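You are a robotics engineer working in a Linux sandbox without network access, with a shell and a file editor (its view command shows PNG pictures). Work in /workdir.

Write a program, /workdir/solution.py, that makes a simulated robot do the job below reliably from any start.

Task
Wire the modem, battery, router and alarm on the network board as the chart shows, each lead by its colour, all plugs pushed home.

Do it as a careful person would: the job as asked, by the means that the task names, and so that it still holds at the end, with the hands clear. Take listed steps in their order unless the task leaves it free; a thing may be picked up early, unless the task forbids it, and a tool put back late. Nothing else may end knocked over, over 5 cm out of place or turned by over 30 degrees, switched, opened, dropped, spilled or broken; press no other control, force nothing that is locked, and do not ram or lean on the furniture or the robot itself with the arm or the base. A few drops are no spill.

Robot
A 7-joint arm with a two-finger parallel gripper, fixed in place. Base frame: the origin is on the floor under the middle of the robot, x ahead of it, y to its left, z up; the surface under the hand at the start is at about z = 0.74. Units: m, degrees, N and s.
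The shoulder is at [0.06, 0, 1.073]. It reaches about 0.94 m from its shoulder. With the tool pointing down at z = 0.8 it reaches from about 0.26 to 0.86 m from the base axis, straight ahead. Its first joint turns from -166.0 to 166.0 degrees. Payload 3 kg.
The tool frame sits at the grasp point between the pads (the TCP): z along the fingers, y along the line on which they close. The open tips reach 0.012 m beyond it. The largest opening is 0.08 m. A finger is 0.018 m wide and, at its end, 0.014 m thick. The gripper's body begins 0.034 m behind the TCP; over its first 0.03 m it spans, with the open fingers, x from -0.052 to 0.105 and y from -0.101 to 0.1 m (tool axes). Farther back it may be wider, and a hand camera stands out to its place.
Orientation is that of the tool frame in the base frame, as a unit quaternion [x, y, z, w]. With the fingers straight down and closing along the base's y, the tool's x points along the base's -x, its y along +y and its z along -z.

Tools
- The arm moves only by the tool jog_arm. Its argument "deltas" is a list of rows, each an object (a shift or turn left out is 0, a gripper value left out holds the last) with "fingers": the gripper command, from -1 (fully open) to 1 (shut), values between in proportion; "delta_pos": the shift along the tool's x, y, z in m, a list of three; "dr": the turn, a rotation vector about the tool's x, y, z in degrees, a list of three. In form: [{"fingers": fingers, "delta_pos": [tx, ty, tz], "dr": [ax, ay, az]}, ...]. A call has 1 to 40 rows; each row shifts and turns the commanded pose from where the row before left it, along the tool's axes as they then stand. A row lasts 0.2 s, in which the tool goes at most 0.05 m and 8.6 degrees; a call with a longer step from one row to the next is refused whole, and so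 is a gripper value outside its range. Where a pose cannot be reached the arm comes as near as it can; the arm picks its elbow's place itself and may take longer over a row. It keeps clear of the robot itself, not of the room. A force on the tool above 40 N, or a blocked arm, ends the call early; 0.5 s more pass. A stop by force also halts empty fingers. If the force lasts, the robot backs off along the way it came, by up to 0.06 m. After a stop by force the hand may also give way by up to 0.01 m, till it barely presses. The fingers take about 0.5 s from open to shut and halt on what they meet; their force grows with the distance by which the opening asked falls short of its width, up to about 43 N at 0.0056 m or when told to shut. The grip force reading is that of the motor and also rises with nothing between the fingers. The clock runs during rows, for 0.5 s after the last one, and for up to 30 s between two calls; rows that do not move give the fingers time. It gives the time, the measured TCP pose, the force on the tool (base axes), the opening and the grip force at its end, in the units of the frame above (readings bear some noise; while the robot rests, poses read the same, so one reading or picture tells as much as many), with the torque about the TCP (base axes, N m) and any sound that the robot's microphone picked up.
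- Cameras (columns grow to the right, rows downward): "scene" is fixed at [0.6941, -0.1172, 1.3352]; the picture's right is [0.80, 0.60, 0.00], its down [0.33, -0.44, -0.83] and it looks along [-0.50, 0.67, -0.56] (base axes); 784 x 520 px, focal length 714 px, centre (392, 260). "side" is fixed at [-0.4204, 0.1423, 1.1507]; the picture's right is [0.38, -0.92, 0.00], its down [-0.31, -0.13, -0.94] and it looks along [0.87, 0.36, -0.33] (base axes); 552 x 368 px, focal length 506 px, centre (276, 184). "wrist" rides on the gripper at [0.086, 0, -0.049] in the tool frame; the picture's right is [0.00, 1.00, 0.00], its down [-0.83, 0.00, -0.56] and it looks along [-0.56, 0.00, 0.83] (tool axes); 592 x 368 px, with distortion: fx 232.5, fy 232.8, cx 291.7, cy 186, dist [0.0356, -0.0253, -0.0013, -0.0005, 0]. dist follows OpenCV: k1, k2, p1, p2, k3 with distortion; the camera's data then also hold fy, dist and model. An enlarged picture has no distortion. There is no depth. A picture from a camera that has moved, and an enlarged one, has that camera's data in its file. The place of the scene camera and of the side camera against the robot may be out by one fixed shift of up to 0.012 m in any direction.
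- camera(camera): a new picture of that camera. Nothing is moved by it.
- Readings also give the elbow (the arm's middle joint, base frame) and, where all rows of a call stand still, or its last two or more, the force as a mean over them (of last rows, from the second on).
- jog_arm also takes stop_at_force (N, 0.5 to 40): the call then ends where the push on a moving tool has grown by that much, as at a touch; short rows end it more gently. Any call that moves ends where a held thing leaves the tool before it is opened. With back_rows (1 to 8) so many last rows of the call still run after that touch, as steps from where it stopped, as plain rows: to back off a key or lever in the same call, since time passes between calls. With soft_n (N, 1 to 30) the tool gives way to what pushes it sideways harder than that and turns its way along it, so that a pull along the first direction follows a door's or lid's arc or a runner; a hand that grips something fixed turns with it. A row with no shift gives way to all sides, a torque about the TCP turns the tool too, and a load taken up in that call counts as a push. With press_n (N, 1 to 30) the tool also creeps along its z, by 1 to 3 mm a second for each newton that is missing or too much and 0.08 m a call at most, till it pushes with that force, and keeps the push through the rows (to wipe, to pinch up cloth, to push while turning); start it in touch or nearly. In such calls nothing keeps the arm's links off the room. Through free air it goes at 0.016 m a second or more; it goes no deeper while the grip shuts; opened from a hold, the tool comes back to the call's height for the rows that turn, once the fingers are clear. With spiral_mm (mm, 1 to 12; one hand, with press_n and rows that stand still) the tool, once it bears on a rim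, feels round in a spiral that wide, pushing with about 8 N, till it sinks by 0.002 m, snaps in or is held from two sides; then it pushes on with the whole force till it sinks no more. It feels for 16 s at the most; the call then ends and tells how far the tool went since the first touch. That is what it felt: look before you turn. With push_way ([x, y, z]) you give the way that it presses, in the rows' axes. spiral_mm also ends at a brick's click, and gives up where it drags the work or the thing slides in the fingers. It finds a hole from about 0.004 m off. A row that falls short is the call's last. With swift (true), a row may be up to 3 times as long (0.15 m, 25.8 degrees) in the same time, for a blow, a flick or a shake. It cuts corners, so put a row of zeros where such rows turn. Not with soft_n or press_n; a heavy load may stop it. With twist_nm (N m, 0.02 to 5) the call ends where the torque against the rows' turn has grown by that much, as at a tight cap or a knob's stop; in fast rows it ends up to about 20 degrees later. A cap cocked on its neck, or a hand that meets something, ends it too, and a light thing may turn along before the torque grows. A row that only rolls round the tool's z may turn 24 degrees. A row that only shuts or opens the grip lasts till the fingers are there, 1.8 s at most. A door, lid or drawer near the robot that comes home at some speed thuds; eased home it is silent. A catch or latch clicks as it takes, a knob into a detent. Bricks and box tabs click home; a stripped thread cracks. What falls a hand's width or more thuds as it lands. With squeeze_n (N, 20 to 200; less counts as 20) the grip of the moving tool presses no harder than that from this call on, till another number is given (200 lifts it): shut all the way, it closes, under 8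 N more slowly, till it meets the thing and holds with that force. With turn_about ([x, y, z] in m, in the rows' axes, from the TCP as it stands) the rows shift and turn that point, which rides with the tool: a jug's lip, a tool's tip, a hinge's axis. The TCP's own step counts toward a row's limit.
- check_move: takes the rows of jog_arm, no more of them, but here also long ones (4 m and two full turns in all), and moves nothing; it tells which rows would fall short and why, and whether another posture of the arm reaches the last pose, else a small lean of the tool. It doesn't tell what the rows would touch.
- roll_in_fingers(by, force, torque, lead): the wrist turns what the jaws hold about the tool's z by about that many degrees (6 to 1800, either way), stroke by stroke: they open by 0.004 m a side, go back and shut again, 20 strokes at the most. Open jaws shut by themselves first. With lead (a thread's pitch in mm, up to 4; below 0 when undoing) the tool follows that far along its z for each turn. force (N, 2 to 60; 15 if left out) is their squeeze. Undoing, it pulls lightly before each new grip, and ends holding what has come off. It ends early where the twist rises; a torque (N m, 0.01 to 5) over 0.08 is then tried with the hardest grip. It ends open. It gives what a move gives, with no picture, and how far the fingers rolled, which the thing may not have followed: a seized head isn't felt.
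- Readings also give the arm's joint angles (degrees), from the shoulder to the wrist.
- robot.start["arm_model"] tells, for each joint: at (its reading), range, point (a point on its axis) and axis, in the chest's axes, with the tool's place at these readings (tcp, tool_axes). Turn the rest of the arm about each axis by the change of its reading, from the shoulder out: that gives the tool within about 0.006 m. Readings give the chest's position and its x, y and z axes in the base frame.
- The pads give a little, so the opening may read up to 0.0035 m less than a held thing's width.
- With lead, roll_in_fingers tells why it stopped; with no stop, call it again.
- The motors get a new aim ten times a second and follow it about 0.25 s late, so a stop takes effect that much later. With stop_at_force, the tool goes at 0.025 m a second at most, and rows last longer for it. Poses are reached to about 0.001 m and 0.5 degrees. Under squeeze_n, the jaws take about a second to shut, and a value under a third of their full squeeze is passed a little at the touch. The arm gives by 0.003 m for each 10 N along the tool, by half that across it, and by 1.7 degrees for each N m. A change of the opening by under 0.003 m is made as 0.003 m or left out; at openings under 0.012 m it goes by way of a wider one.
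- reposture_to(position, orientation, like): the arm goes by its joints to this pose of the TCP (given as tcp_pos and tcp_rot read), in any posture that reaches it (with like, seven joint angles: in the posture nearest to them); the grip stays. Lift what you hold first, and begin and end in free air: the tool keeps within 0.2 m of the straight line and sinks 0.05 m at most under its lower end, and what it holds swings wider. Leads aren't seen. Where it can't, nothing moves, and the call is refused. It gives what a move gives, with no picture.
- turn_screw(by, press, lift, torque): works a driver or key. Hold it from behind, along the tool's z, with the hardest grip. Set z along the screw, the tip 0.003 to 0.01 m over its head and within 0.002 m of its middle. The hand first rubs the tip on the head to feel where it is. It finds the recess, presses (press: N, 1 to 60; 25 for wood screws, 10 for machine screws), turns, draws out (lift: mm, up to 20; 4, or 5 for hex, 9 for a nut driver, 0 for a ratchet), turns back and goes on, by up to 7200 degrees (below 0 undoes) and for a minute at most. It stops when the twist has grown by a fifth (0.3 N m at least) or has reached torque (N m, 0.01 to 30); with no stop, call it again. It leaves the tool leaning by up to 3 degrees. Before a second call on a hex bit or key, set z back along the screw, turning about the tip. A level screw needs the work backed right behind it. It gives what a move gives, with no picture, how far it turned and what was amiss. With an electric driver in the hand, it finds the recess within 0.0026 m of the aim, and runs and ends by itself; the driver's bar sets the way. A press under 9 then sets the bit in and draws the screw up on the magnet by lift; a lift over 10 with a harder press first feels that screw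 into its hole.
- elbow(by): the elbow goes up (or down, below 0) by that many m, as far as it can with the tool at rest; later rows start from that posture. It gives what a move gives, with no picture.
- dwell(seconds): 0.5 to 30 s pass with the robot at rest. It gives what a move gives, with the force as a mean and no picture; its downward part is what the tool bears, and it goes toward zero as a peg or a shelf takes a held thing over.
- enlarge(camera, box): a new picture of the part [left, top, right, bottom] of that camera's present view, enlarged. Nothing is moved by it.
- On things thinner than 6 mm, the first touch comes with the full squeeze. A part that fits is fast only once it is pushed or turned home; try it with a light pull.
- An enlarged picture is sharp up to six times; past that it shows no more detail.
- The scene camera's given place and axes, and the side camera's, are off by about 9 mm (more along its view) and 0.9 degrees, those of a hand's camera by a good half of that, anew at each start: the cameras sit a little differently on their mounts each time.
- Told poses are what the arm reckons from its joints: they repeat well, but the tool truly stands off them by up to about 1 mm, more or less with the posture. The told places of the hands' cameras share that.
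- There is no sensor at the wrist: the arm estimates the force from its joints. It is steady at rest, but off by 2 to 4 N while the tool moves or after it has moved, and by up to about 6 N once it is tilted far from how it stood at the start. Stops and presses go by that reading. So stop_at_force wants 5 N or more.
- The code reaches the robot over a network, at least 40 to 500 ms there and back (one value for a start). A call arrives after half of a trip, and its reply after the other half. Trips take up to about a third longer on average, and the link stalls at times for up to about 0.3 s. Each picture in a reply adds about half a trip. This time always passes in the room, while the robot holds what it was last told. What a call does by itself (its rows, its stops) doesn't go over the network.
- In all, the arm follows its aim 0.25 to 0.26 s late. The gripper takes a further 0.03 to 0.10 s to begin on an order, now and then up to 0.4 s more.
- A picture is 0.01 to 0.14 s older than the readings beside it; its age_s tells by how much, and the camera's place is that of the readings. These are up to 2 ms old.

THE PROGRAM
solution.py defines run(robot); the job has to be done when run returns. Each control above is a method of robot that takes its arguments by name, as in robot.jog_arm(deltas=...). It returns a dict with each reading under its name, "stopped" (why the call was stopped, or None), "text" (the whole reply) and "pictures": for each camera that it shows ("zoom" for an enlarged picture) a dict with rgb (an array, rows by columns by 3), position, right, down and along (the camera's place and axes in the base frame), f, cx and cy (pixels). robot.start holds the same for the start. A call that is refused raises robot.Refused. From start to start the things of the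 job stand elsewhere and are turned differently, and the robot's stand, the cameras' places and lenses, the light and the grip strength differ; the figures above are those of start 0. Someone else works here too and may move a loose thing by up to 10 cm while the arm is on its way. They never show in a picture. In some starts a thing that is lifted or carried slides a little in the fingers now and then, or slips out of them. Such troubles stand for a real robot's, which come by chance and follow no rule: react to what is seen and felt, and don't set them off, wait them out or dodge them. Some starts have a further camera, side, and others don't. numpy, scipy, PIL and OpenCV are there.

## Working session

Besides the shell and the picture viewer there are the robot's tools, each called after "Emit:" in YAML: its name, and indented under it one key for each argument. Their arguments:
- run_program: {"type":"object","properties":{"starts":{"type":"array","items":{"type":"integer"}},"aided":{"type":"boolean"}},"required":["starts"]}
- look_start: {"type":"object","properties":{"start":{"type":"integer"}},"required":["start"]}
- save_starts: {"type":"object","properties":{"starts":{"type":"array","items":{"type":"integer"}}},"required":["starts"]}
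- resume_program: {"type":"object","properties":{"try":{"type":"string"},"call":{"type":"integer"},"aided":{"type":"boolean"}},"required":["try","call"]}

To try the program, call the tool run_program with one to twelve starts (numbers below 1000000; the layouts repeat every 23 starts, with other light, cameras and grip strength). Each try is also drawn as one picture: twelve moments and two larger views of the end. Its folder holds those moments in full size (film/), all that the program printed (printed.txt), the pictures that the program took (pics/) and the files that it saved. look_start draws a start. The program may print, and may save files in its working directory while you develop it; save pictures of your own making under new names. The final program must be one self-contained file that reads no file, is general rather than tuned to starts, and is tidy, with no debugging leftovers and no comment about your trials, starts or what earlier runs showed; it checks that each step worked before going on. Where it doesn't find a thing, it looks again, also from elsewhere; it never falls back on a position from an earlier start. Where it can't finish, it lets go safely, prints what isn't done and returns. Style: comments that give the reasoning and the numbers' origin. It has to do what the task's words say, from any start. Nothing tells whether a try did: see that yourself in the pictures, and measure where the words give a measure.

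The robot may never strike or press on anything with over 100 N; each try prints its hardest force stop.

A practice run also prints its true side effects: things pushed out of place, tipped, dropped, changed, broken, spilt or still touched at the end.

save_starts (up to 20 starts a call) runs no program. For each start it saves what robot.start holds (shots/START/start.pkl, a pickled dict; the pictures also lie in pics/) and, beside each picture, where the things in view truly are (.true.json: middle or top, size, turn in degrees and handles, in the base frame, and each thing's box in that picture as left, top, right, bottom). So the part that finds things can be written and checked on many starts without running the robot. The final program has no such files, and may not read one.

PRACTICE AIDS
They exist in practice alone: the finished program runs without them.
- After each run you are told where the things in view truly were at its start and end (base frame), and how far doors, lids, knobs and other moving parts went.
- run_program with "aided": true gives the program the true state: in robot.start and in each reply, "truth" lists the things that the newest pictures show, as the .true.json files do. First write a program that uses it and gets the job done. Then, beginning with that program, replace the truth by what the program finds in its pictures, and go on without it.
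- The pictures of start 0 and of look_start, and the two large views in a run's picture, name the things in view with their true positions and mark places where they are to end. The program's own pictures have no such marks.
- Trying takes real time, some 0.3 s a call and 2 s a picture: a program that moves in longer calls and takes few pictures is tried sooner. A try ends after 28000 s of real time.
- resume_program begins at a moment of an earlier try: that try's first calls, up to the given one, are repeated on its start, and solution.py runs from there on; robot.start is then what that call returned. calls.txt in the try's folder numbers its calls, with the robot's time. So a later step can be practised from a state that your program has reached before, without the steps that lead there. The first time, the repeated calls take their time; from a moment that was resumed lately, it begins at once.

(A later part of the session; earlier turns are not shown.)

View /workdir/view/a.png

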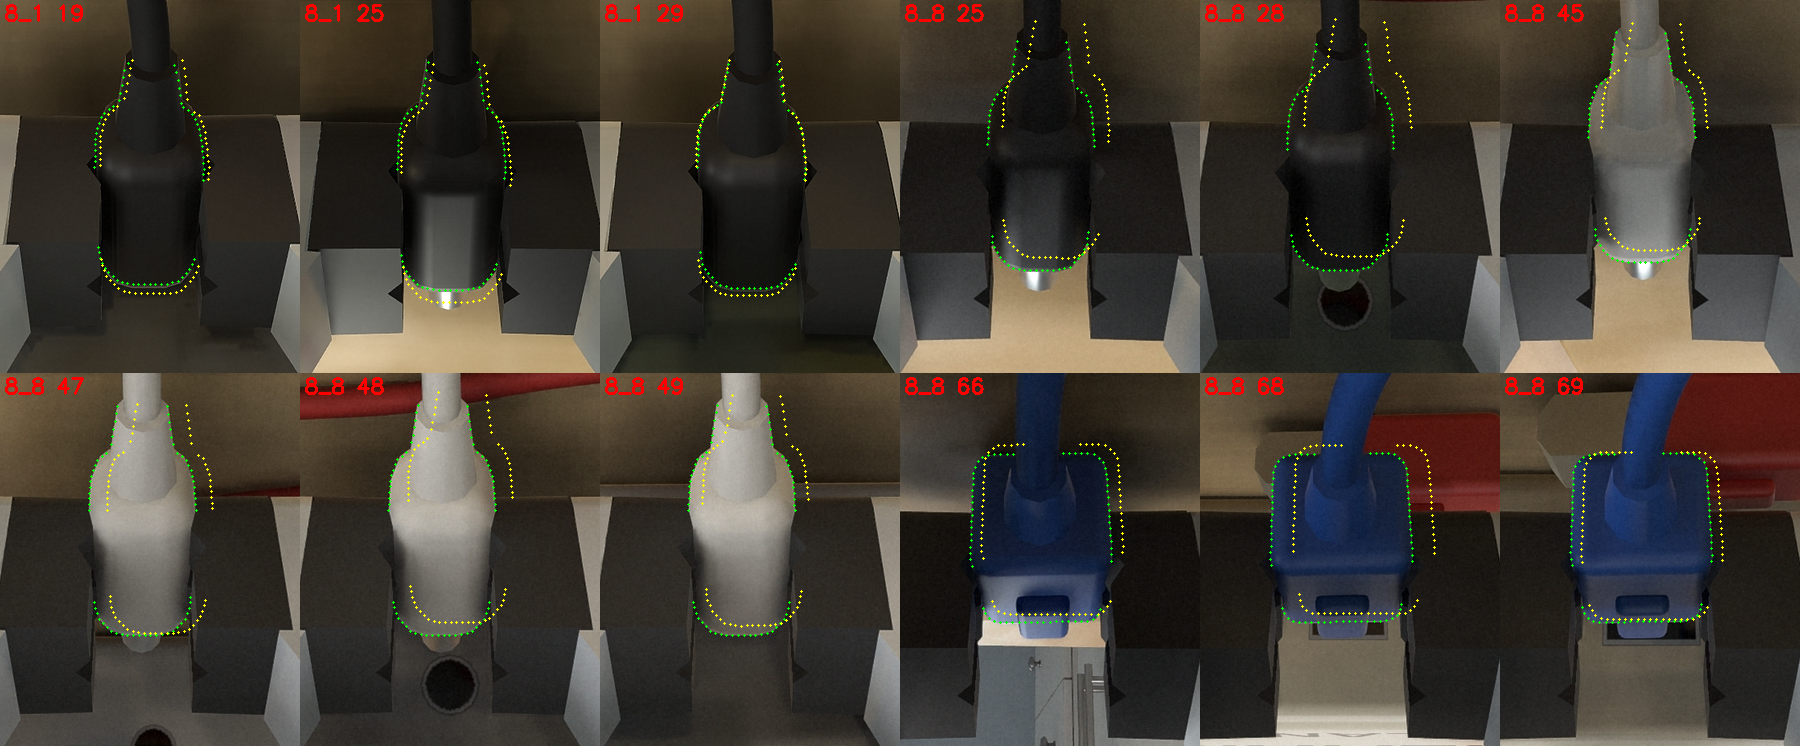

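```bash
cd /workdir && ls -la . src dev 2>/dev/null | head -80 && cat build.sh && cat src/a_model.py
```

```text
.:
total 80
drwxr-xr-x  9 agent agent  4096 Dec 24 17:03 .
drwxr-xr-x 22 root  root   4096 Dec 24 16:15 ..
-rwxr-xr-x  1 agent agent   201 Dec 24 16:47 build.sh
drwxr-xr-x  2 agent agent  4096 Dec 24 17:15 dev
drwxr-xr-x  2 agent agent  4096 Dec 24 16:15 pics
drwxr-xr-x 17 agent agent  4096 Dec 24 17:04 runs
drwxr-xr-x 14 agent agent  4096 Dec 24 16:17 shots
-rw-r--r--  1 agent agent 39755 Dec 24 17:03 solution.py
drwxr-xr-x  2 agent agent  4096 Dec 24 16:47 src
drwxr-xr-x  3 agent agent  4096 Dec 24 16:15 start0
drwxr-xr-x  2 agent agent  4096 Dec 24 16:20 view

dev:
total 84
drwxr-xr-x 2 agent agent 4096 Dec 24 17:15 .
drwxr-xr-x 9 agent agent 4096 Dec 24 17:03 ..
-rw-r--r-- 1 agent agent 2327 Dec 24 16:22 ba0.py
-rw-r--r-- 1 agent agent 2212 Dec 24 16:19 base.py
-rw-r--r-- 1 agent agent  368 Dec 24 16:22 cam0.npy
-rw-r--r-- 1 agent agent 2504 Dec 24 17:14 dims.py
-rw-r--r-- 1 agent agent 2942 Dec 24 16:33 geo.py
-rw-r--r-- 1 agent agent  851 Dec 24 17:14 held.py
-rw-r--r-- 1 agent agent  880 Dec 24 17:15 held2.py
-rw-r--r-- 1 agent agent  733 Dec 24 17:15 held3.py
-rw-r--r-- 1 agent agent 1171 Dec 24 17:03 lib.py
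-rw-r--r-- 1 agent agent  410 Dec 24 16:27 logm.py
-rw-r--r-- 1 agent agent  726 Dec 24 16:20 mont.py
-rw-r--r-- 1 agent agent 1052 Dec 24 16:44 reach.py
-rw-r--r-- 1 agent agent  399 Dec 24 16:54 showfit.py
-rw-r--r-- 1 agent agent  467 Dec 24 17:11 steps.py
-rw-r--r-- 1 agent agent 1741 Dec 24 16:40 t1.py
-rw-r--r-- 1 agent agent  605 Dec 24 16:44 t2.py
-rw-r--r-- 1 agent agent  248 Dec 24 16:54 t3.py
-rw-r--r-- 1 agent agent  627 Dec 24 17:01 t4.py
-rw-r--r-- 1 agent agent  652 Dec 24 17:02 t5.py

src:
total 60
drwxr-xr-x 2 agent agent  4096 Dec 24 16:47 .
drwxr-xr-x 9 agent agent  4096 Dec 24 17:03 ..
-rw-r--r-- 1 agent agent  5040 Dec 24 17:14 a_model.py
-rw-r--r-- 1 agent agent 14588 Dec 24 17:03 b_vision.py
-rw-r--r-- 1 agent agent  4861 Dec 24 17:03 c_arm.py
-rw-r--r-- 1 agent agent 10499 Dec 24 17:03 d_job.py
-rw-r--r-- 1 agent agent  4828 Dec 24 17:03 z_debug.py
#!/bin/bash
# build.sh [debug]
cd /workdir
cat src/[a-y]_*.py > solution.py
[ "$1" = debug ] && cat src/z_*.py >> solution.py
python3 -m py_compile solution.py && wc -l solution.py; rm -rf __pycache__
"""Wire the network board as its chart shows.

The hand camera finds the board and is calibrated on its sockets.  Then, plug by
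plug: look over the board, take the plug by its flat sides, measure how it sits in
the fingers, sight its socket, and press it in till it snaps.

Frames (4x4 matrices; metres and degrees):
  board  origin on the board's top under the middle of the boxes' front faces;
         u along the row from modem to alarm, v into the boxes, z up
  plug   origin in the middle of the body; x toward the nose, z toward the latch
  hand   origin at the TCP; x away from the hand camera, z toward the wrist, so that
         a plug is held with its axes along the hand's and the camera behind it
"""
import cv2
import numpy as np
from scipy.optimize import least_squares, minimize
from scipy.spatial.transform import Rotation

# The sockets' places along the row, triangulated from hand camera pictures.
SOCKETS = {
    "modem LAN": -0.281, "modem POWER": -0.229,
    "battery OUT A": -0.138, "battery OUT B": -0.082,
    "router POWER": 0.007, "router WAN": 0.077, "router LAN": 0.147,
    "alarm LAN": 0.265,
}
# The chart.  The short power leads come first, because the long network leads sweep
# over the board as they bend.  Red precedes blue: it lies in front of blue's sockets.
CHART = {
    "black": ("modem POWER", "battery OUT A"),
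    "white": ("battery OUT B", "router POWER"),
    "red": ("modem LAN", "router WAN"),
    "blue": ("router LAN", "alarm LAN"),
}
NETWORK_LEADS = ("red", "blue")

# The board's build, measured in rectified hand camera pictures.
TABLE_Z = 0.74                       # "about": the calibration refines all heights
BOARD_THICK = 0.012
BOARD_U, BOARD_FRONT = 0.33, -0.215  # half its length; v of its front edge
BOXES = ((-0.315, -0.195), (-0.175, -0.045), (-0.025, 0.195), (0.215, 0.315))
BOX_DEPTH, BOX_HIGH = 0.11, 0.04
SOCKET_HIGH = 0.022

# Both kinds of plug have a body of this length and height, and a 10 mm boot behind it.
BODY_HALF, AXIS_HIGH, BOOT = 0.013, 0.006, 0.010
CORD_THICK = 0.004

TIP = 0.012                          # the fingertips reach so far beyond the TCP
HAND_TO_TOOL = np.diag([-1.0, 1.0, -1.0, 1.0])


class Setback(Exception):
    """A step did not work; the work can go on after a new look."""


# ---------------------------------------------------------------- geometry

def pose(x=0.0, y=0.0, z=0.0, heading=0.0, roll=0.0, pitch=0.0):
    """A frame; a positive pitch lowers its x axis."""
    frame = np.eye(4)
    frame[:3, :3] = Rotation.from_euler("ZXY", [heading, roll, pitch], degrees=True).as_matrix()
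    frame[:3, 3] = x, y, z
    return frame


def numbers(frame):
    """The six arguments of pose().  The heading wraps at -80 degrees, in the gap of the
    last joint's range, so that turning from one heading to another never crosses it."""
    heading, roll, pitch = Rotation.from_matrix(frame[:3, :3]).as_euler("ZXY", degrees=True)
    return np.array([*frame[:3, 3], (heading + 80) % 360 - 80, roll, pitch])


def carry(frame, points):
    """Points given in a frame, in the frame's parent."""
    return np.asarray(points, float) @ frame[:3, :3].T + frame[:3, 3]


def shifted(frame, shift):
    moved = frame.copy()
    moved[:3, 3] += shift
    return moved


def apart(a, b):
    """Distance and angle between two frames."""
    turn = Rotation.from_matrix(a[:3, :3].T @ b[:3, :3]).magnitude()
    return np.linalg.norm(a[:3, 3] - b[:3, 3]), np.degrees(turn)


inverse = np.linalg.inv


def rounded_box(half, radius):
    """Points whose convex hull is a box with rounded edges."""
    ways = np.array([(i, j, k) for i in range(5) for j in range(5 - i) for k in [4 - i - j]], float)
    ways /= np.linalg.norm(ways, axis=1, keepdims=True)
    octant = np.array(half) - radius + radius * ways
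    signs = np.array([(i, j, k) for i in (-1, 1) for j in (-1, 1) for k in (-1, 1)])
    return (signs[:, None] * octant).reshape(-1, 3)


def cone(x0, r0, x1, r1):
    turn = np.linspace(0, 2 * np.pi, 24, endpoint=False)
    return np.vstack([np.c_[np.full(24, x), r * np.cos(turn), r * np.sin(turn)]
                      for x, r in ((x0, r0), (x1, r1))])


class Plug:
    """The shape of a lead's plugs and sockets, measured in enlarged pictures."""

    def __init__(self, colour):
        self.colour = colour
        self.network = colour in NETWORK_LEADS
        self.width = 0.015 if self.network else 0.012
        self.nose = 0.013 if self.network else 0.010
        self.axis = 0.0065 if self.network else 0.006  # over the body's underside
        rounding = 0.002 if self.network else 0.004
        back = -BODY_HALF - BOOT
        self.parts = [rounded_box((BODY_HALF, self.width / 2, self.axis), rounding),
                      cone(-BODY_HALF, 0.0039, back, 0.0027)]
        self.cord = cone(back + 0.001, 0.002, back - 0.008, 0.002)


def seat(socket, out=0.0):
    """A plug's frame on the board when it is in the socket, or so far short of home."""
    return pose(SOCKETS[socket], -BODY_HALF - out, SOCKET_HIGH, 90)
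```

```bash
cd /workdir && cat src/b_vision.py
```

```text
# ---------------------------------------------------------------- pictures

def told_frame(picture):
    """Where the camera is said to be: x right, y down, z along the view."""
    frame = np.eye(4)
    axes = np.column_stack([picture[name] for name in ("right", "down", "along")])
    frame[:3, :3] = Rotation.from_matrix(axes).as_matrix()
    frame[:3, 3] = picture["position"]
    return frame


class View:
    """An enlarged (so undistorted) picture; mount is the camera's true frame in the told one."""

    def __init__(self, picture, told, mount):
        self.rgb = np.ascontiguousarray(picture["rgb"])
        self.told = told
        self.frame = self.told @ mount
        self.f = picture["f"]
        self.centre = np.array([picture["cx"], picture["cy"]]) - 0.5  # pixel middles are whole

    def project(self, points, mount=None):
        seen = carry(inverse(self.frame if mount is None else self.told @ mount), points)
        return self.f * seen[..., :2] / np.maximum(seen[..., 2:], 1e-3) + self.centre

    def shows(self, pixels, margin=0):
        high, wide = self.rgb.shape[:2]
        return ((pixels >= margin) & (pixels <= np.array([wide, high]) - 1 - margin)).all(-1)

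    def sample(self, image, points):
        """The image's values at a grid of points in space, and which of them it shows."""
        pixels = self.project(points).astype(np.float32)
        values = cv2.remap(image, pixels, None, cv2.INTER_LINEAR, borderMode=cv2.BORDER_REPLICATE)
        return values, self.shows(pixels)

    def wood(self):
        """The board's colour in this light: the median of all that is tan."""
        pixels = self.rgb[::4, ::4].reshape(-1, 3).astype(np.float32)
        r, g, b = pixels.T
        tan = (r > 0.97 * g) & (r < 1.5 * g) & (b < 0.85 * g) & (g > 50)
        return np.median(pixels[tan] if tan.sum() > 100 else pixels, axis=0) + 1


def grid(frame, xs, ys, z=0.0):
    x, y = np.meshgrid(xs, ys)
    return carry(frame, np.stack([x, y, np.full_like(x, z)], -1))


def likeness(rgb, wood, colour):
    """About 1 on a lead of this colour and 0 on wood.  Divided by the wood's colour, the
    plastics read (0.9, 0.3, 0.4), (0.3, 0.6, 1.5), (1.2, 1.4, 2.0) and (0.25, 0.3, 0.4);
    differences between the channels ignore shadows on the wood."""
    r, g, b = np.moveaxis(rgb.astype(np.float32) / np.float32(wood), -1, 0)
    if colour == "red":
        return (r - g) / 0.55
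    if colour == "blue":
        return np.minimum((b - r) / 1.1, (1 - r) / 0.6)
    if colour == "white":
        return np.minimum((b - r) / 0.6, 2 * r - 1)
    return (1 - np.maximum(np.maximum(r, g), 0.5 * b)) / 0.7


# ---------------------------------------------------------------- the board

def board_pattern(u, v):
    """log(green/red) and log(blue/red) of the board's parts, less the wood's."""
    tints = ((0.17, 0.6), (0.32, 0.6), (0.2, 0.66), (0.15, 0.42))  # white, green, white, cream
    pattern = np.zeros(u.shape + (2,), np.float32)
    for (left, right), tint in zip(BOXES, tints):
        pattern[(u > left) & (u < right) & (v > 0) & (v < BOX_DEPTH)] = tint
    return pattern * np.float32([3, 1])  # green tells the ends apart, so it weighs more


def match_board(view, guess, span, turns):
    """The board's frame within span and the given turns of a guess, and the correlation."""
    rgb = cv2.GaussianBlur(view.rgb, (0, 0), 1.5).astype(np.float32) / view.wood() + 0.02
    tints = np.clip(np.log(rgb[..., 1:] / rgb[..., :1]), 0, [0.35, 0.65]).astype(np.float32)
    tints *= np.float32([3, 1])

    def footprints(frame, us, vs):
        # A box covers both its foot and its top; this strips off its slanting sides.
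        foot, shown = view.sample(tints, grid(frame, us, vs, 0.004))
        top, _ = view.sample(tints, grid(frame, us, vs, BOX_HIGH))
        return np.minimum(foot, top) * shown[..., None]

    def axes(step, more=0.0):
        return np.arange(-0.35 - more, 0.35 + more, step), np.arange(-0.09 - more, 0.13 + more, step)

    step = 0.005
    pattern = board_pattern(*np.meshgrid(*axes(step)))
    found = []
    for turn in turns:
        frame = guess @ pose(heading=turn)
        scores = cv2.matchTemplate(footprints(frame, *axes(step, span)), pattern, cv2.TM_CCOEFF_NORMED)
        _, score, _, (i, j) = cv2.minMaxLoc(scores)
        found.append((score, frame @ pose(i * step - span, j * step - span)))
    rough = max(found, key=lambda item: item[0])[1]

    fine = axes(0.002)
    pattern = cv2.GaussianBlur(board_pattern(*np.meshgrid(fine[0], fine[1])), (0, 0), 1.0)

    def moved(x):  # a degree moves the row's ends by 5 mm
        return rough @ pose(x[0] * 0.005, x[1] * 0.005, 0, x[2])

    def misfit(x):
        return -cv2.matchTemplate(footprints(moved(x), *fine), pattern, cv2.TM_CCOEFF_NORMED)[0, 0]

    best = minimize(misfit, np.zeros(3), method="Nelder-Mead", options={
        "initial_simplex": np.vstack([np.zeros(3), np.eye(3)]), "xatol": 0.05, "fatol": 1e-3})
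    return moved(best.x), -best.fun


def socket_point(board, socket):
    return carry(board, (SOCKETS[socket], 0, SOCKET_HIGH))


def match_sockets(view, board, sockets, span):
    """Sightings (view, socket, pixel) of the sockets that show as dark marks of the right
    shape, all shifted alike, by span at most, from where they are expected."""
    step, side = 0.00025, 0.010
    marks = np.arange(-40, 41) * step
    x, y = np.meshgrid(marks, marks)
    around = np.arange(-round((span + side) / step), round((span + side) / step) + 1) * step
    grey = np.log(view.rgb.mean(-1, dtype=np.float32) + 10)
    faces, scores = {}, {}
    for name in sockets:
        if not view.shows(view.project(socket_point(board, name)), 8):
            continue
        # Network sockets are 12.5 x 9 mm, power sockets 6.4 mm across.
        dark = (abs(x) < 0.00625) & (abs(y) < 0.0045) if "AN" in name else np.hypot(x, y) < 0.0032
        inner = slice(None) if "AN" in name else slice(12, -12)
        mark = cv2.GaussianBlur(-dark.astype(np.float32), (0, 0), 2)[inner, inner]
        faces[name] = board @ pose(SOCKETS[name], 0, SOCKET_HIGH, roll=90)
        flat, _ = view.sample(grey, grid(faces[name], around, around))
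        scores[name] = cv2.matchTemplate(flat[inner, inner], mark, cv2.TM_CCOEFF_NORMED)
    if not scores:
        return []
    slack = np.ones((25, 25), np.uint8)  # the shifts may differ by 3 mm
    votes = sum(cv2.dilate(np.maximum(score, 0), slack) ** 4 for score in scores.values())
    _, _, _, peak = cv2.minMaxLoc(cv2.GaussianBlur(votes, (0, 0), 4))
    near = np.zeros(votes.shape, np.uint8)
    cv2.circle(near, peak, 20, 1, -1)
    found = []
    for name, score in scores.items():
        _, best, _, (i, j) = cv2.minMaxLoc(score, near)
        pixel = view.project(carry(faces[name], (around[i + 40], around[j + 40], 0)))
        if best > 0.8 and view.shows(pixel, 8):
            found.append((view, name, pixel))
    return found


def fit_to_sockets(sightings, board, mount, calibrate):
    """Board frame (and, to calibrate, its height and the camera's mount) that best explain
    the sightings; also their root mean square miss, in metres at the sockets."""
    # How far each unknown is likely to be off: mm and degrees.
    leeway = np.array([10, 10, 0.5] + ([5] + [10] * 3 + [1] * 3 if calibrate else []), float)
    if calibrate:
        leeway[2] = 3

    def frames(x):
        x = np.r_[x, np.zeros(10 - len(x))]
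        middle = pose(np.mean([SOCKETS[name] for _, name, _ in sightings]))
        return (board @ middle @ pose(x[0] / 1e3, x[1] / 1e3, x[3] / 1e3, x[2]) @ inverse(middle),
                mount @ pose(*x[4:7] / 1e3, *x[7:]))

    def misses(x):
        new_board, new_mount = frames(x)
        out = []
        for view, name, pixel in sightings:
            point = socket_point(new_board, name)
            scale = np.linalg.norm(point - view.frame[:3, 3]) / view.f
            out.append((view.project(point, new_mount) - pixel) * scale)
        return np.ravel(out)

    # A sighting is good to about 0.2 mm.
    best = least_squares(lambda x: np.r_[misses(x) / 0.0002, x / leeway], np.zeros(len(leeway)),
                         loss="soft_l1", f_scale=2)
    return (*frames(best.x), np.sqrt(np.mean(misses(best.x) ** 2)))


# ---------------------------------------------------------------- the plugs

MAP_STEP = 0.001


def lead_map(views, points, colour):
    """How much a grid of points looks like a lead, from 0 to 1.  Each place is compared
    with the wood around it, which takes out glare and the arm's shadow."""
    maps = []
    for view in views:
        flat, shown = view.sample(view.rgb, points)
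        wood = cv2.medianBlur(flat, 51).astype(np.float32) + 1
        maps.append(np.clip(likeness(flat, wood, colour) * 1.6 - 0.3, 0, 1) * shown)
    return np.max(maps, axis=0)


def spot_plugs(views, frame, plug, xs, ys):
    """(score, frame) of all that looks like such a plug lying on a frame's floor, best first."""
    low, middle, high = (lead_map(views, grid(frame, xs, ys, z), plug.colour)
                         for z in (0.003, AXIS_HIGH, 0.009))
    solid = np.minimum(low, high)  # a body fills both heights, a cord does not
    x, y = np.meshgrid(*[np.arange(-30, 31) * MAP_STEP] * 2)
    headings = np.arange(0, 360, 10)
    scores = []
    for heading in headings:
        along, across = carry(pose(heading=-heading), np.stack([x, y, 0 * x], -1))[..., :2].transpose(2, 0, 1)
        across = abs(across)

        def mean(image, region):
            return cv2.filter2D(image, -1, (region / region.sum()).astype(np.float32))

        body = mean(solid, (abs(along) < 0.012) & (across < plug.width / 2 - 0.001))
        beside = mean(solid, (abs(along) < 0.02) & (abs(across - plug.width / 2 - 0.004) < 0.002))
        ahead = mean(solid, (along > 0.0155) & (along < 0.029) & (across < 0.005))
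        boot = mean(middle, (along < -0.015) & (along > -0.029) & (across < 0.002))
        scores.append(body * (0.6 + 0.4 * boot) - 0.7 * beside - 0.4 * ahead)
    scores = np.array(scores)
    best = scores.max(0)
    found = []
    while True:
        _, score, _, (i, j) = cv2.minMaxLoc(best)
        if score < 0.3:
            return found
        found.append((score, frame @ pose(xs[i], ys[j], AXIS_HIGH, headings[scores[:, j, i].argmax()])))
        cv2.circle(best, (i, j), 30, 0, -1)


def outline(view, plug, frame, held):
    """Points of the plug's model on its silhouette, and their outward normals in the picture."""
    pixels = [view.project(carry(frame, part)).astype(np.float32) for part in plug.parts + [plug.cord]]
    rings = [cv2.convexHull(part, returnPoints=False)[:, 0] for part in pixels]
    points, normals = [], []
    for k, part in enumerate(plug.parts):
        ring = np.r_[rings[k], rings[k][0]]
        sides = np.diff(pixels[k][ring], axis=0)
        lengths = np.linalg.norm(sides, axis=1)
        ends = np.r_[0, np.cumsum(lengths)]
        for at in np.arange(0, ends[-1], ends[-1] / (90 if k == 0 else 40)):
            i = min(np.searchsorted(ends, at, "right") - 1, len(sides) - 1)
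            share = (at - ends[i]) / max(lengths[i], 1e-6)
            point = part[ring[i]] * (1 - share) + part[ring[i + 1]] * share
            pixel = tuple(map(float, pixels[k][ring[i]] + share * sides[i]))
            covered = any(cv2.pointPolygonTest(pixels[m][rings[m]], pixel, True) > -2
                          for m in range(len(pixels)) if m != k)
            # The pads sink into the sides that they hold, and hide their true edge.
            padded = held and k == 0 and abs(point[0]) < 0.0085 and abs(point[1]) > 0.004
            if not covered and not padded:
                points.append(point)
                normals.append(np.array([sides[i][1], -sides[i][0]]) / max(lengths[i], 1e-6))
    return np.array(points), np.array(normals)


def find_edges(view, image, pixels, normals, reach):
    """Where the image drops most along each normal, within reach pixels, and by how much."""
    steps = np.arange(-np.ceil(reach) - 2, np.ceil(reach) + 2.1, 0.5)
    lines = (pixels[:, None] + steps[:, None] * normals[:, None]).astype(np.float32)
    profile = cv2.remap(image, lines, None, cv2.INTER_LINEAR, borderMode=cv2.BORDER_REPLICATE)
    drop = profile[:, :-8] - profile[:, 8:]  # over 4 pixels, outward
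    steps = steps[4:-4]
    peak = (drop * np.exp(-0.5 * (steps / reach) ** 2)).argmax(1)
    strength = drop[np.arange(len(peak)), peak] * view.shows(pixels)
    weights = np.maximum(drop - 0.6 * strength[:, None], 0) * (abs(steps - steps[peak, None]) < 3)
    offsets = (weights * steps).sum(1) / (weights.sum(1) + 1e-9)
    return pixels + offsets[:, None] * normals, strength


def fit_plug(views, plug, guess, leeway, search, held=False):
    """Lay the plug's silhouettes on the edges of its colour, starting from a guess that may
    be off by leeway (mm and degrees, as in pose) and by search (m) in the pictures.
    Gives the frame and the share of the silhouettes that lies on an edge."""
    images = [cv2.GaussianBlur(likeness(view.rgb, view.wood(), plug.colour), (0, 0), 0.8) for view in views]
    leeway = np.array(leeway, float)
    x = np.zeros(6)

    def moved(x):
        return guess @ pose(*x[:3] / 1e3, *x[3:])

    for reach in np.geomspace(search, 0.0006, 8):
        matches, strength = [], []
        for view, image in zip(views, images):
            per_metre = view.f / carry(inverse(view.frame), guess[:3, 3])[2]
            points, normals = outline(view, plug, moved(x), held)
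            edges, drops = find_edges(view, image, view.project(carry(moved(x), points)), normals,
                                      reach * per_metre)
            matches.append((view, points, edges, normals / per_metre))
            strength += list(drops)
        trust = np.where(np.array(strength) > 0.1, np.minimum(np.array(strength) / 0.3, 1), 0)

        def gaps(x):
            return np.concatenate([((view.project(carry(moved(x), points)) - edges) * normals).sum(1)
                                   for view, points, edges, normals in matches])

        noise = max(0.00015, reach / 5)  # an edge is good to 0.15 mm once the search has narrowed
        for _ in range(3):
            gap = gaps(x) / noise
            slopes = np.array([(gaps(x + 0.01 * e) / noise - gap) / 0.01 for e in np.eye(6)]).T
            weighted = slopes.T * trust / (1 + (gap / 2) ** 2)
            x = x - np.linalg.solve(weighted @ slopes + np.diag(leeway ** -2), weighted @ gap + x / leeway ** 2)
    return moved(x), np.mean((trust > 0) & (abs(gaps(x)) < 0.0005))
```

```bash
cd /workdir && cat src/c_arm.py && cat src/d_job.py
```

```text
# ---------------------------------------------------------------- the arm

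class Arm:
    """Moves the hand frame and takes pictures with the hand camera."""

    def __init__(self, robot):
        self.robot = robot
        self.reply = robot.start
        self.aim = self.hand  # rows count from the commanded pose, so it is tracked here
        self.shoulder = np.array(robot.start["chest position"]) + (0.06, 0, 0)
        self.lens = robot.start["pictures"]["wrist"]
        self.camera = inverse(self.hand) @ told_frame(self.lens)
        self.mount = np.eye(4)

    @property
    def hand(self):
        tool = np.eye(4)
        tool[:3, :3] = Rotation.from_quat(self.reply["tcp_rot"]).as_matrix()
        tool[:3, 3] = self.reply["tcp_pos"]
        return tool @ HAND_TO_TOOL

    @property
    def gap(self):
        return self.reply["finger_gap"]

    def overreach(self, hand):
        """By how much a pose lies beyond the arm's reach.  The wrist's last two joints sit
        0.207 m behind the TCP and 0.088 m aside; arm and forearm span 0.719 m, of which
        0.011 m are left so that the elbow is never quite straight."""
        wrist = carry(hand, (0, 0, 0.207)) - self.shoulder
        along = wrist @ hand[:3, 2]
        return np.hypot(along, np.linalg.norm(wrist - along * hand[:3, 2]) - 0.088) - 0.708

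    def can_turn_to(self, hand):
        """The last joint allows headings from 119 degrees right of the arm to 209 left."""
        arm = np.degrees(np.arctan2(hand[1, 3], hand[0, 3]))
        return -110 < numbers(hand)[3] - arm < 200

    def jog(self, rows, **options):
        self.reply = self.robot.jog_arm(deltas=rows, **options)
        return self.reply

    def go(self, *targets, step=0.035, **options):
        """Through the targets, by step (m) and 7 degrees a row at most.  False if stopped."""
        frames = [self.aim]
        for target in targets:
            start, end = numbers(frames[-1]), numbers(target)
            change = abs(end - start)
            count = int(max(np.linalg.norm(change[:3]) / step, change[3:].sum() / 7)) + 1
            frames += [pose(*at) for at in np.linspace(start, end, count + 1)[1:]]
        rows = []
        for a, b in zip(frames, frames[1:]):
            move = inverse(a @ HAND_TO_TOOL) @ b @ HAND_TO_TOOL
            rows.append({"delta_pos": move[:3, 3].tolist(),
                         "dr": Rotation.from_matrix(move[:3, :3]).as_rotvec(degrees=True).tolist()})
        for first in range(0, len(rows), 40):
            if self.jog(rows[first:first + 40], **options)["stopped"]:
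                self.aim = self.hand
                return False
        self.aim = frames[-1]
        return True

    def travel(self, *targets, **options):
        """A move through free air, which must arrive."""
        for way in (targets, targets[-1:], targets[-1:]):
            if not self.go(*way, **options):
                raise Setback("the arm was stopped: " + self.reply["stopped"])
            distance, angle = apart(self.hand, self.aim)
            if distance < 0.002 and angle < 1:  # twice what poses are reached to
                return
            self.aim = self.hand
        if distance > 0.005 or angle > 2:
            raise Setback("the arm does not reach its pose")

    def rise(self, height):
        """Straight up to that height, if the hand is under it."""
        if self.aim[2, 3] < height:
            self.go(shifted(self.aim, (0, 0, height - self.aim[2, 3])), step=0.02)

    def open_to(self, gap):
        self.jog([{"fingers": 1 - 2 * gap / 0.08}])

    def look(self, point=None, radius=None, box=None):
        """A view of all that the hand camera sees, of a box in it, or of a point's surroundings."""
        size = np.array(self.lens["rgb"].shape[1::-1])
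        if point is not None:
            seen = carry(inverse(self.hand @ self.camera @ self.mount), point)
            half = np.minimum(self.lens["f"] * radius / seen[2] * size / size[1], size / 2)
            middle = self.lens["f"] * seen[:2] / seen[2] + (self.lens["cx"], self.lens["cy"])
            middle = np.clip(middle, half, size - half)
            box = [*middle - half, *middle + half]
        box = [0, 0, *size] if box is None else box
        picture = self.robot.enlarge(camera="wrist", box=[int(edge) for edge in box])["pictures"]["zoom"]
        # The picture's own position is up to 2 mm off the TCP's readings, which steer the hand.
        told = told_frame(picture)
        told[:3, 3] = (self.hand @ self.camera)[:3, 3]
        return View(picture, told, self.mount)

    def facing(self, point, heading, pitch, distance):
        """The hand's pose that has the point in the middle of the picture."""
        hand = pose(heading=heading, pitch=pitch)
        return shifted(hand, point - carry(hand @ self.camera @ self.mount, (0, 0, distance)))


# ---------------------------------------------------------------- the job

TRAVEL_HIGH = 0.10     # TCP over the board: the fingertips clear the boxes and all cords
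CARRY_HIGH = 0.058     # a carried plug's axis over the board: clear of seated plugs and boxes
SURVEY_HIGH = 0.31     # the whole board is in view, and the fingers clear the chart's top
MOST_LEAN = 20         # with more, the camera would touch the board as a plug is taken


def grasp(lying, lean, clearance):
    """The hand's pose for a plug's level frame: the fingertips 1 mm behind the body's middle,
    their lowest corner (they are 18 mm wide) by clearance over the body's underside."""
    tips = -AXIS_HIGH + clearance + 0.009 * np.sin(np.radians(lean))
    return lying @ pose(-0.001, 0, tips, pitch=-lean) @ pose(z=TIP)


def level(frame):
    return pose(*numbers(frame)[:4])


class Job:
    def __init__(self, robot):
        self.arm = Arm(robot)
        self.board = None
        self.home = set()  # the sockets whose plugs have snapped in

    def heading(self):
        """The hand's heading when it faces the sockets."""
        return numbers(self.board @ pose(heading=90))[3]

    def free_sockets(self):
        return [socket for socket in SOCKETS if socket not in self.home]

    # ------------------------------------------------------------ finding the board

    def find_board(self):
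        """Look where the fixed cameras look, then around the arm, till the boxes show."""
        arm = self.arm
        floor = TABLE_Z + BOARD_THICK
        places = []
        for name, picture in arm.robot.start["pictures"].items():
            if name != "wrist":
                origin, along = np.array(picture["position"]), np.array(picture["along"])
                places.append(origin + along * (floor - origin[2]) / along[2])
        ways = [np.degrees(np.arctan2(y, x)) for x, y, _ in places] + [60, 90, 30, 0, -30, -60]
        for way in ways:
            arm.rise(floor + SURVEY_HIGH)
            arm.travel(pose(0, 0, floor + SURVEY_HIGH + 0.05, way) @ pose(0.5))
            ahead = pose(0, 0, floor, way) @ pose(0.65)
            self.board, score = match_board(arm.look(), ahead, 0.3, np.arange(0, 360, 4))
            if score > 0.6 and self.match_from_above() > 0.8:
                return
        raise Setback("the board is not in sight")

    def match_from_above(self):
        self.arm.travel(self.board @ pose(0, -0.15, SURVEY_HIGH, 90))
        self.board, score = match_board(self.arm.look(), self.board, 0.14, np.arange(-24, 25, 3))
        return score

    def calibrate(self):
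        """Find the camera's mount and the board's frame from the sockets, seen from all sides."""
        arm = self.arm
        views = []
        for u, turn, pitch in ((-0.18, 0, 0), (-0.18, 0, -25), (-0.18, 35, -15), (-0.18, -35, -15),
                               (0.04, -35, -15), (0.04, 0, 0), (0.13, 0, -25)):
            point = carry(self.board, (u, 0, SOCKET_HIGH))
            arm.travel(arm.facing(point, self.heading() + turn, pitch, 0.25))
            views.append(arm.look(point, 0.085))
        board, mount = self.board, arm.mount
        for span in (0.025, 0.004):  # the first round brings all sockets near their marks
            sightings = []
            for view in views:
                view.frame = view.told @ mount
                sightings += match_sockets(view, board, self.free_sockets(), span)
            if len(sightings) < 12:
                raise Setback("too few sockets are seen")
            board, mount, miss = fit_to_sockets(sightings, board, mount, calibrate=True)
        if miss > 0.001:
            raise Setback("the sockets' sightings disagree")
        self.board, arm.mount = board, mount

    def survey(self):
        """Look over the board, following it if it has moved.  Gives two closer views of it."""
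        arm = self.arm
        arm.rise(self.board[2, 3] + TRAVEL_HIGH + 0.05)
        known = self.board
        if self.match_from_above() < 0.8:
            self.board = known
            raise Setback("the board is not where it was")
        distance, angle = apart(known, self.board)
        if distance < 0.006 and angle < 1:  # the sockets told it better than the boxes can
            self.board = known
        return [arm.look(box=[left, 0, left + 320, 200]) for left in (0, 272)]

    # ------------------------------------------------------------ taking a plug

    def choose_plug(self, views, plug, socket):
        """The loose plug that belongs in the socket: of two, the one on the socket's side."""
        ends = [end for end in CHART[plug.colour] if end not in self.home]
        spots = spot_plugs(views, self.board, plug, np.arange(-0.42, 0.42, MAP_STEP),
                           np.arange(-0.27, 0, MAP_STEP))
        seated = [carry(self.board @ seat(end), (0, 0, 0)) for end in self.home]
        spots = [frame for score, frame in spots if score > 0.45 and not any(
            np.linalg.norm(views[0].project(frame[:3, 3]) - views[0].project(point)) < 18 for point in seated)]
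        if not spots:
            raise Setback(f"no loose {plug.colour} plug is seen")
        spots = sorted(spots[:len(ends)], key=lambda frame: (inverse(self.board) @ frame)[0, 3])
        return spots[0 if socket == min(ends, key=SOCKETS.get) else -1]

    def sight_plug(self, plug, lying, lean):
        """The plug's frame from two close views, the second from right above its grasp."""
        arm = self.arm
        point = lying[:3, 3]
        aside = self.heading() - numbers(lying)[3]
        arm.travel(arm.facing(point, numbers(lying)[3] + np.copysign(max(abs(aside), 45), aside), -10, 0.19))
        views = [arm.look(point, 0.05)]
        around = np.arange(-0.05, 0.05, MAP_STEP)
        spots = spot_plugs(views, pose(*point - (0, 0, AXIS_HIGH)), plug, around, around)
        if not spots or spots[0][0] < 0.45:
            raise Setback(f"the {plug.colour} plug is not where it was")
        lying, _ = fit_plug(views, plug, spots[0][1], (4, 4, 1, 10, 3, 3), 0.004)
        arm.open_to(plug.width + 0.009)
        arm.travel(shifted(grasp(level(lying), lean, 0), (0, 0, 0.06)))
        views.append(arm.look(lying[:3, 3], 0.035))
        lying, share = fit_plug(views, plug, lying, (4, 4, 4, 5, 3, 3), 0.004)
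        if share < 0.5:
            raise Setback(f"the {plug.colour} plug is not seen clearly")
        return lying, views

    def take(self, plug, lying, lean):
        """Grip the plug; gives its frame in the hand."""
        arm = self.arm
        lying, views = self.sight_plug(plug, lying, lean)
        hand = grasp(level(lying), lean, 0.0015)
        arm.travel(shifted(hand, (0, 0, 0.015)), step=0.02)
        arm.go(hand, step=0.005, stop_at_force=8)
        arm.open_to(0)
        if abs(arm.gap + 0.0011 - plug.width) > 0.001:  # the pads give by 1.1 mm
            raise Setback(f"the fingers hold {arm.gap * 1000:.1f} mm, not the {plug.colour} plug")
        x, _, z, _, _, pitch = numbers(inverse(arm.hand) @ lying)
        return pose(x, 0, z, pitch=pitch)

    def measure_grip(self, plug, grip):
        """The plug's frame in the hand, as the camera sees it now."""
        arm = self.arm
        if abs(arm.gap + 0.0011 - plug.width) > 0.001:
            raise Setback(f"the {plug.colour} plug has slipped out of the fingers")
        guess = arm.hand @ grip
        seen, share = fit_plug([arm.look(guess[:3, 3], 0.022)], plug, guess, (3, 1, 3, 1, 1, 5), 0.004, True)
        return inverse(arm.hand) @ seen

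    # ------------------------------------------------------------ plugging in

    def sight_socket(self, socket):
        """Correct the board's frame by the sockets in front of the hand."""
        view = self.arm.look(socket_point(self.board, socket), 0.06)
        found = match_sockets(view, self.board, self.free_sockets(), 0.012)
        if not found:
            raise Setback(f"{socket} is not where it was")
        self.board, _, miss = fit_to_sockets(found, self.board, self.arm.mount, calibrate=False)

    def insert(self, plug, socket, grip):
        arm = self.arm
        self.measure_grip(plug, grip)

        def holding(out, aside=0.0, up=0.0):
            return self.board @ pose(aside, 0, up) @ seat(socket, out) @ inverse(grip)

        lifted = shifted(arm.aim, (0, 0, CARRY_HIGH - AXIS_HIGH))
        aside = -0.022 if SOCKETS[socket] > 0 else 0.022
        up = CARRY_HIGH - SOCKET_HIGH
        arm.travel(lifted, holding(0.01, aside, up), holding(-0.018, aside, up + 0.005), step=0.015)
        self.sight_socket(socket)
        arm.travel(holding(0.05, 0, up), holding(0.05, 0, 0.006), step=0.015)
        self.measure_grip(plug, grip)
        arm.travel(holding(plug.nose + 0.004), step=0.01)
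        self.measure_grip(plug, grip)
        arm.travel(holding(plug.nose + 0.001))
        way = (arm.hand @ HAND_TO_TOOL)[:3, :3].T @ self.board[:3, 1]
        start = arm.hand
        reply = arm.jog([{}] * 5, press_n=8, push_way=way.tolist(), spiral_mm=4)
        arm.aim = arm.hand
        for _ in range(16):
            print("      step", self.board[:3, :3].T @ (arm.hand - start)[:3, 3] * 1e3, self.board[:3, :3].T @ reply["force"])
            if "snap" in reply["text"]:
                break
            arm.go(shifted(arm.aim, self.board[:3, 1] * 0.001))
            reply = arm.reply
        if "snap" not in reply["text"]:
            raise Setback(f"the {plug.colour} plug has not snapped into {socket}")
        self.home.add(socket)
        self.measure_grip(plug, grip)

    def let_go(self):
        self.arm.open_to(min(self.arm.gap + 0.009, 0.08))
        self.arm.rise(self.board[2, 3] + TRAVEL_HIGH)

    def plug_in(self, plug, socket):
        views = self.survey()
        lying = self.choose_plug(views, plug, socket)
        leans = [lean for lean in range(0, MOST_LEAN + 1, 5)
                 if self.arm.overreach(grasp(self.board @ seat(socket), lean, 0.0015)) < -0.01]
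        grip = self.take(plug, lying, min(leans, default=MOST_LEAN))
        self.insert(plug, socket, grip)
        self.let_go()


ORDER = [("black", 0), ("black", 1), ("white", 0), ("white", 1), ("red", 0), ("red", 1), ("blue", 1), ("blue", 0)]


def run(robot):
    job = Job(robot)
    job.find_board()
    job.calibrate()
    for colour, end in ORDER:
        try:
            job.plug_in(Plug(colour), CHART[colour][end])
        except Setback as setback:
            print("SETBACK", setback)
            job.let_go()
    job.survey()
```

```bash
cd /workdir && cat src/z_debug.py; cat lib.py 2>/dev/null || cat dev/lib.py
```

```text
# ================================================================ DEBUG (development only)
import pickle, functools, time as _time, traceback
np.set_printoptions(precision=1, suppress=True, linewidth=200)
LOG = []
LINES = []
import builtins
def print(*a):
    line = " ".join(map(str, a)); LINES.append(line)
    if not line.startswith((" ", "!!", ">")): builtins.print(line[:150])
STATE = {"truth": {}, "n": 0}
def mm(T): return numbers(T) * [1e3, 1e3, 1e3, 1, 1, 1]
def _truth_near(colour, point):
    best = None
    for t in STATE.get("last") or []:
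        if t["name"].startswith(colour) and "plug" in t["name"]:
            d = np.linalg.norm(np.array(t["centre"]) - point)
            if best is None or d < best[0]: best = (d, t)
    return None if best is None else best[1]
class _Robot:
    def __init__(s, r): s._r = r; s.start = r.start; s.Refused = r.Refused
    def __getattr__(s, k):
        f = getattr(s._r, k)
        def g(**kw):
            rep = f(**kw); STATE["n"] += 1
            if rep.get("truth"): STATE["last"] = rep["truth"]
            if "tcp_pos" in rep: STATE["reply"] = rep
            if k == "enlarge":
                LOG.append(dict(kind="pic", n=STATE.get("pic", 0) + 1, reply={a: b for a, b in STATE["reply"].items() if a != "pictures"}, truth=rep.get("truth")))
                STATE["pic"] = STATE.get("pic", 0) + 1
            if k == "jog_arm" and (rep["stopped"] or "heard" in rep["text"] or "press_n" in kw):
                print("   jog#%d" % STATE["n"], {a: b for a, b in kw.items() if a not in ("deltas", "push_way")}, ' | '.join(l.replace("the tool went since the first touch", "went").split("; the commanded")[0] for l in rep['text'].split('\n') if not l.startswith(('elbow', 'chest', 'tcp_rot', 'joint', 'wrist', 'finger_force', 'time'))))
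            return rep
        return g
_View_init = View.__init__
def _vi(self, picture, told, mount):
    _View_init(self, picture, told, mount); self.n = STATE.get("pic", 0); self.mount = mount
View.__init__ = _vi
_fit_plug = fit_plug
def fit_plug(views, plug, guess, leeway, search, held=False):
    F, q = _fit_plug(views, plug, guess, leeway, search, held)
    t = _truth_near(plug.colour, F[:3, 3]); s = ""
    if t is not None:
        c = carry(F, (0.0015 if plug.network else 0, 0, 0)); e = F[:3, :3].T @ (c - t["centre"]) * 1e3
        cg = carry(guess, (0.0015 if plug.network else 0, 0, 0)); eg = F[:3, :3].T @ (cg - t["centre"]) * 1e3
        s = f"ERR {e} dh {(numbers(F)[3]-t['yaw']-90+180)%360-180:.1f} tilt {t['tilt']} guessERR {eg}"
    print(f"   fit pic{[v.n for v in views]} held={held} {mm(F)} d={mm(inverse(guess)@F)} q={q:.2f} {s}")
    LOG.append(dict(kind="fit", views=[(v.n, v.frame) for v in views], colour=plug.colour, guess=guess, F=F, q=q, held=held, truth=t, leeway=leeway, search=search))
    return F, q
_spot = spot_plugs
def spot_plugs(views, frame, plug, xs, ys):
    r = _spot(views, frame, plug, xs, ys)
    print(f"   spot pic{[v.n for v in views]}", [(round(s, 2), mm(inverse(frame) @ f)[[0, 1, 3]].round().tolist()) for s, f in r[:5]])
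    LOG.append(dict(kind="spot", views=[(v.n, v.frame) for v in views], colour=plug.colour, frame=frame, r=r, xs=xs, ys=ys))
    return r
_mb = match_board
def match_board(view, guess, span, turns):
    B, s = _mb(view, guess, span, turns)
    t = [t for t in STATE.get("last") or [] if t["name"] == "network board"]
    print(f"   board pic{view.n} {mm(B)[:4]} score {s:.2f}", (t[0]["centre"], t[0]["yaw"]) if t else "")
    LOG.append(dict(kind="board", views=[(view.n, view.frame)], guess=guess, B=B, s=s))
    return B, s
_fts = fit_to_sockets
def fit_to_sockets(sightings, board, mount, calibrate):
    B, M, miss = _fts(sightings, board, mount, calibrate)
    print(f"   sockets pic{sorted({v.n for v,_,_ in sightings})} n={len(sightings)} {mm(B)[:4]} d={mm(inverse(board)@B)[:4]} miss {miss*1e3:.2f}", mm(M) if calibrate else [n for _, n, _ in sightings])
    LOG.append(dict(kind="sockets", B=B, M=M, views=[(v.n, v.frame) for v, _, _ in sightings]))
    return B, M, miss
def _wrap(name):
    f = getattr(Job, name)
    def g(self, *a, **k):
        print(f">{name} call#{STATE['n']} t={self.arm.reply['time_s']}", [x.colour if isinstance(x, Plug) else x for x in a if isinstance(x, (str, Plug, int, float))])
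        return f(self, *a, **k)
    setattr(Job, name, g)
for _n in ("plug_in", "take", "insert", "shift_board", "check", "put_down", "relay", "push_home"):
    if hasattr(Job, _n): _wrap(_n)
_Sb = Setback.__init__
def _sb(self, *a):
    _Sb(self, *a); print("!! Setback", a, "call#%d" % STATE["n"], "pic", STATE.get("pic"))
Setback.__init__ = _sb
_run = run
def run(robot):
    try:
        _run(_Robot(robot))
    finally:
        pickle.dump(LOG, open("log.pkl", "wb"))
        open("dbg.txt", "w").write("\n".join(LINES) + "\n")
import sys, json, pickle, glob, os, time
sys.path.insert(0,'/workdir/dev'); from mont import mont
for f in sorted(glob.glob('/workdir/src/[a-y]_*.py')): exec(open(f).read())
def load_pic(path):
    p=json.load(open(path[:-4]+'.json')); p['rgb']=cv2.imread(path)[...,::-1].copy(); return p
def draw_plug(view,plug,frame,held=False,im=None,col=(0,255,0)):
    im=view.rgb[...,::-1].copy() if im is None else im
    P,N=outline(view,plug,frame,held)
    for q in view.project(carry(frame,P)): cv2.circle(im,(int(round(q[0])),int(round(q[1]))),1,col,-1)
    return im
np.set_printoptions(precision=2,suppress=True,linewidth=160)
def mm(T): return numbers(T)*[1e3,1e3,1e3,1,1,1]
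def load_run(run):
    run=str(run).split('_'); run=glob.glob(f'/workdir/runs/{int(run[0]):03d}_start'+(run[1] if len(run)>1 else '*'))[0]
    L=pickle.load(open(run+'/log.pkl','rb')); files=sorted(glob.glob(run+'/pics/*zoom*.png'))
    def view(n,frame):
        v=View(load_pic(files[n-1]),frame,np.eye(4)); v.frame=frame; v.n=n; return v
    return L,view
def hand_of(rep):
    T=np.eye(4); T[:3,:3]=Rotation.from_quat(rep['tcp_rot']).as_matrix(); T[:3,3]=rep['tcp_pos']; return T@HAND_TO_TOOL
```

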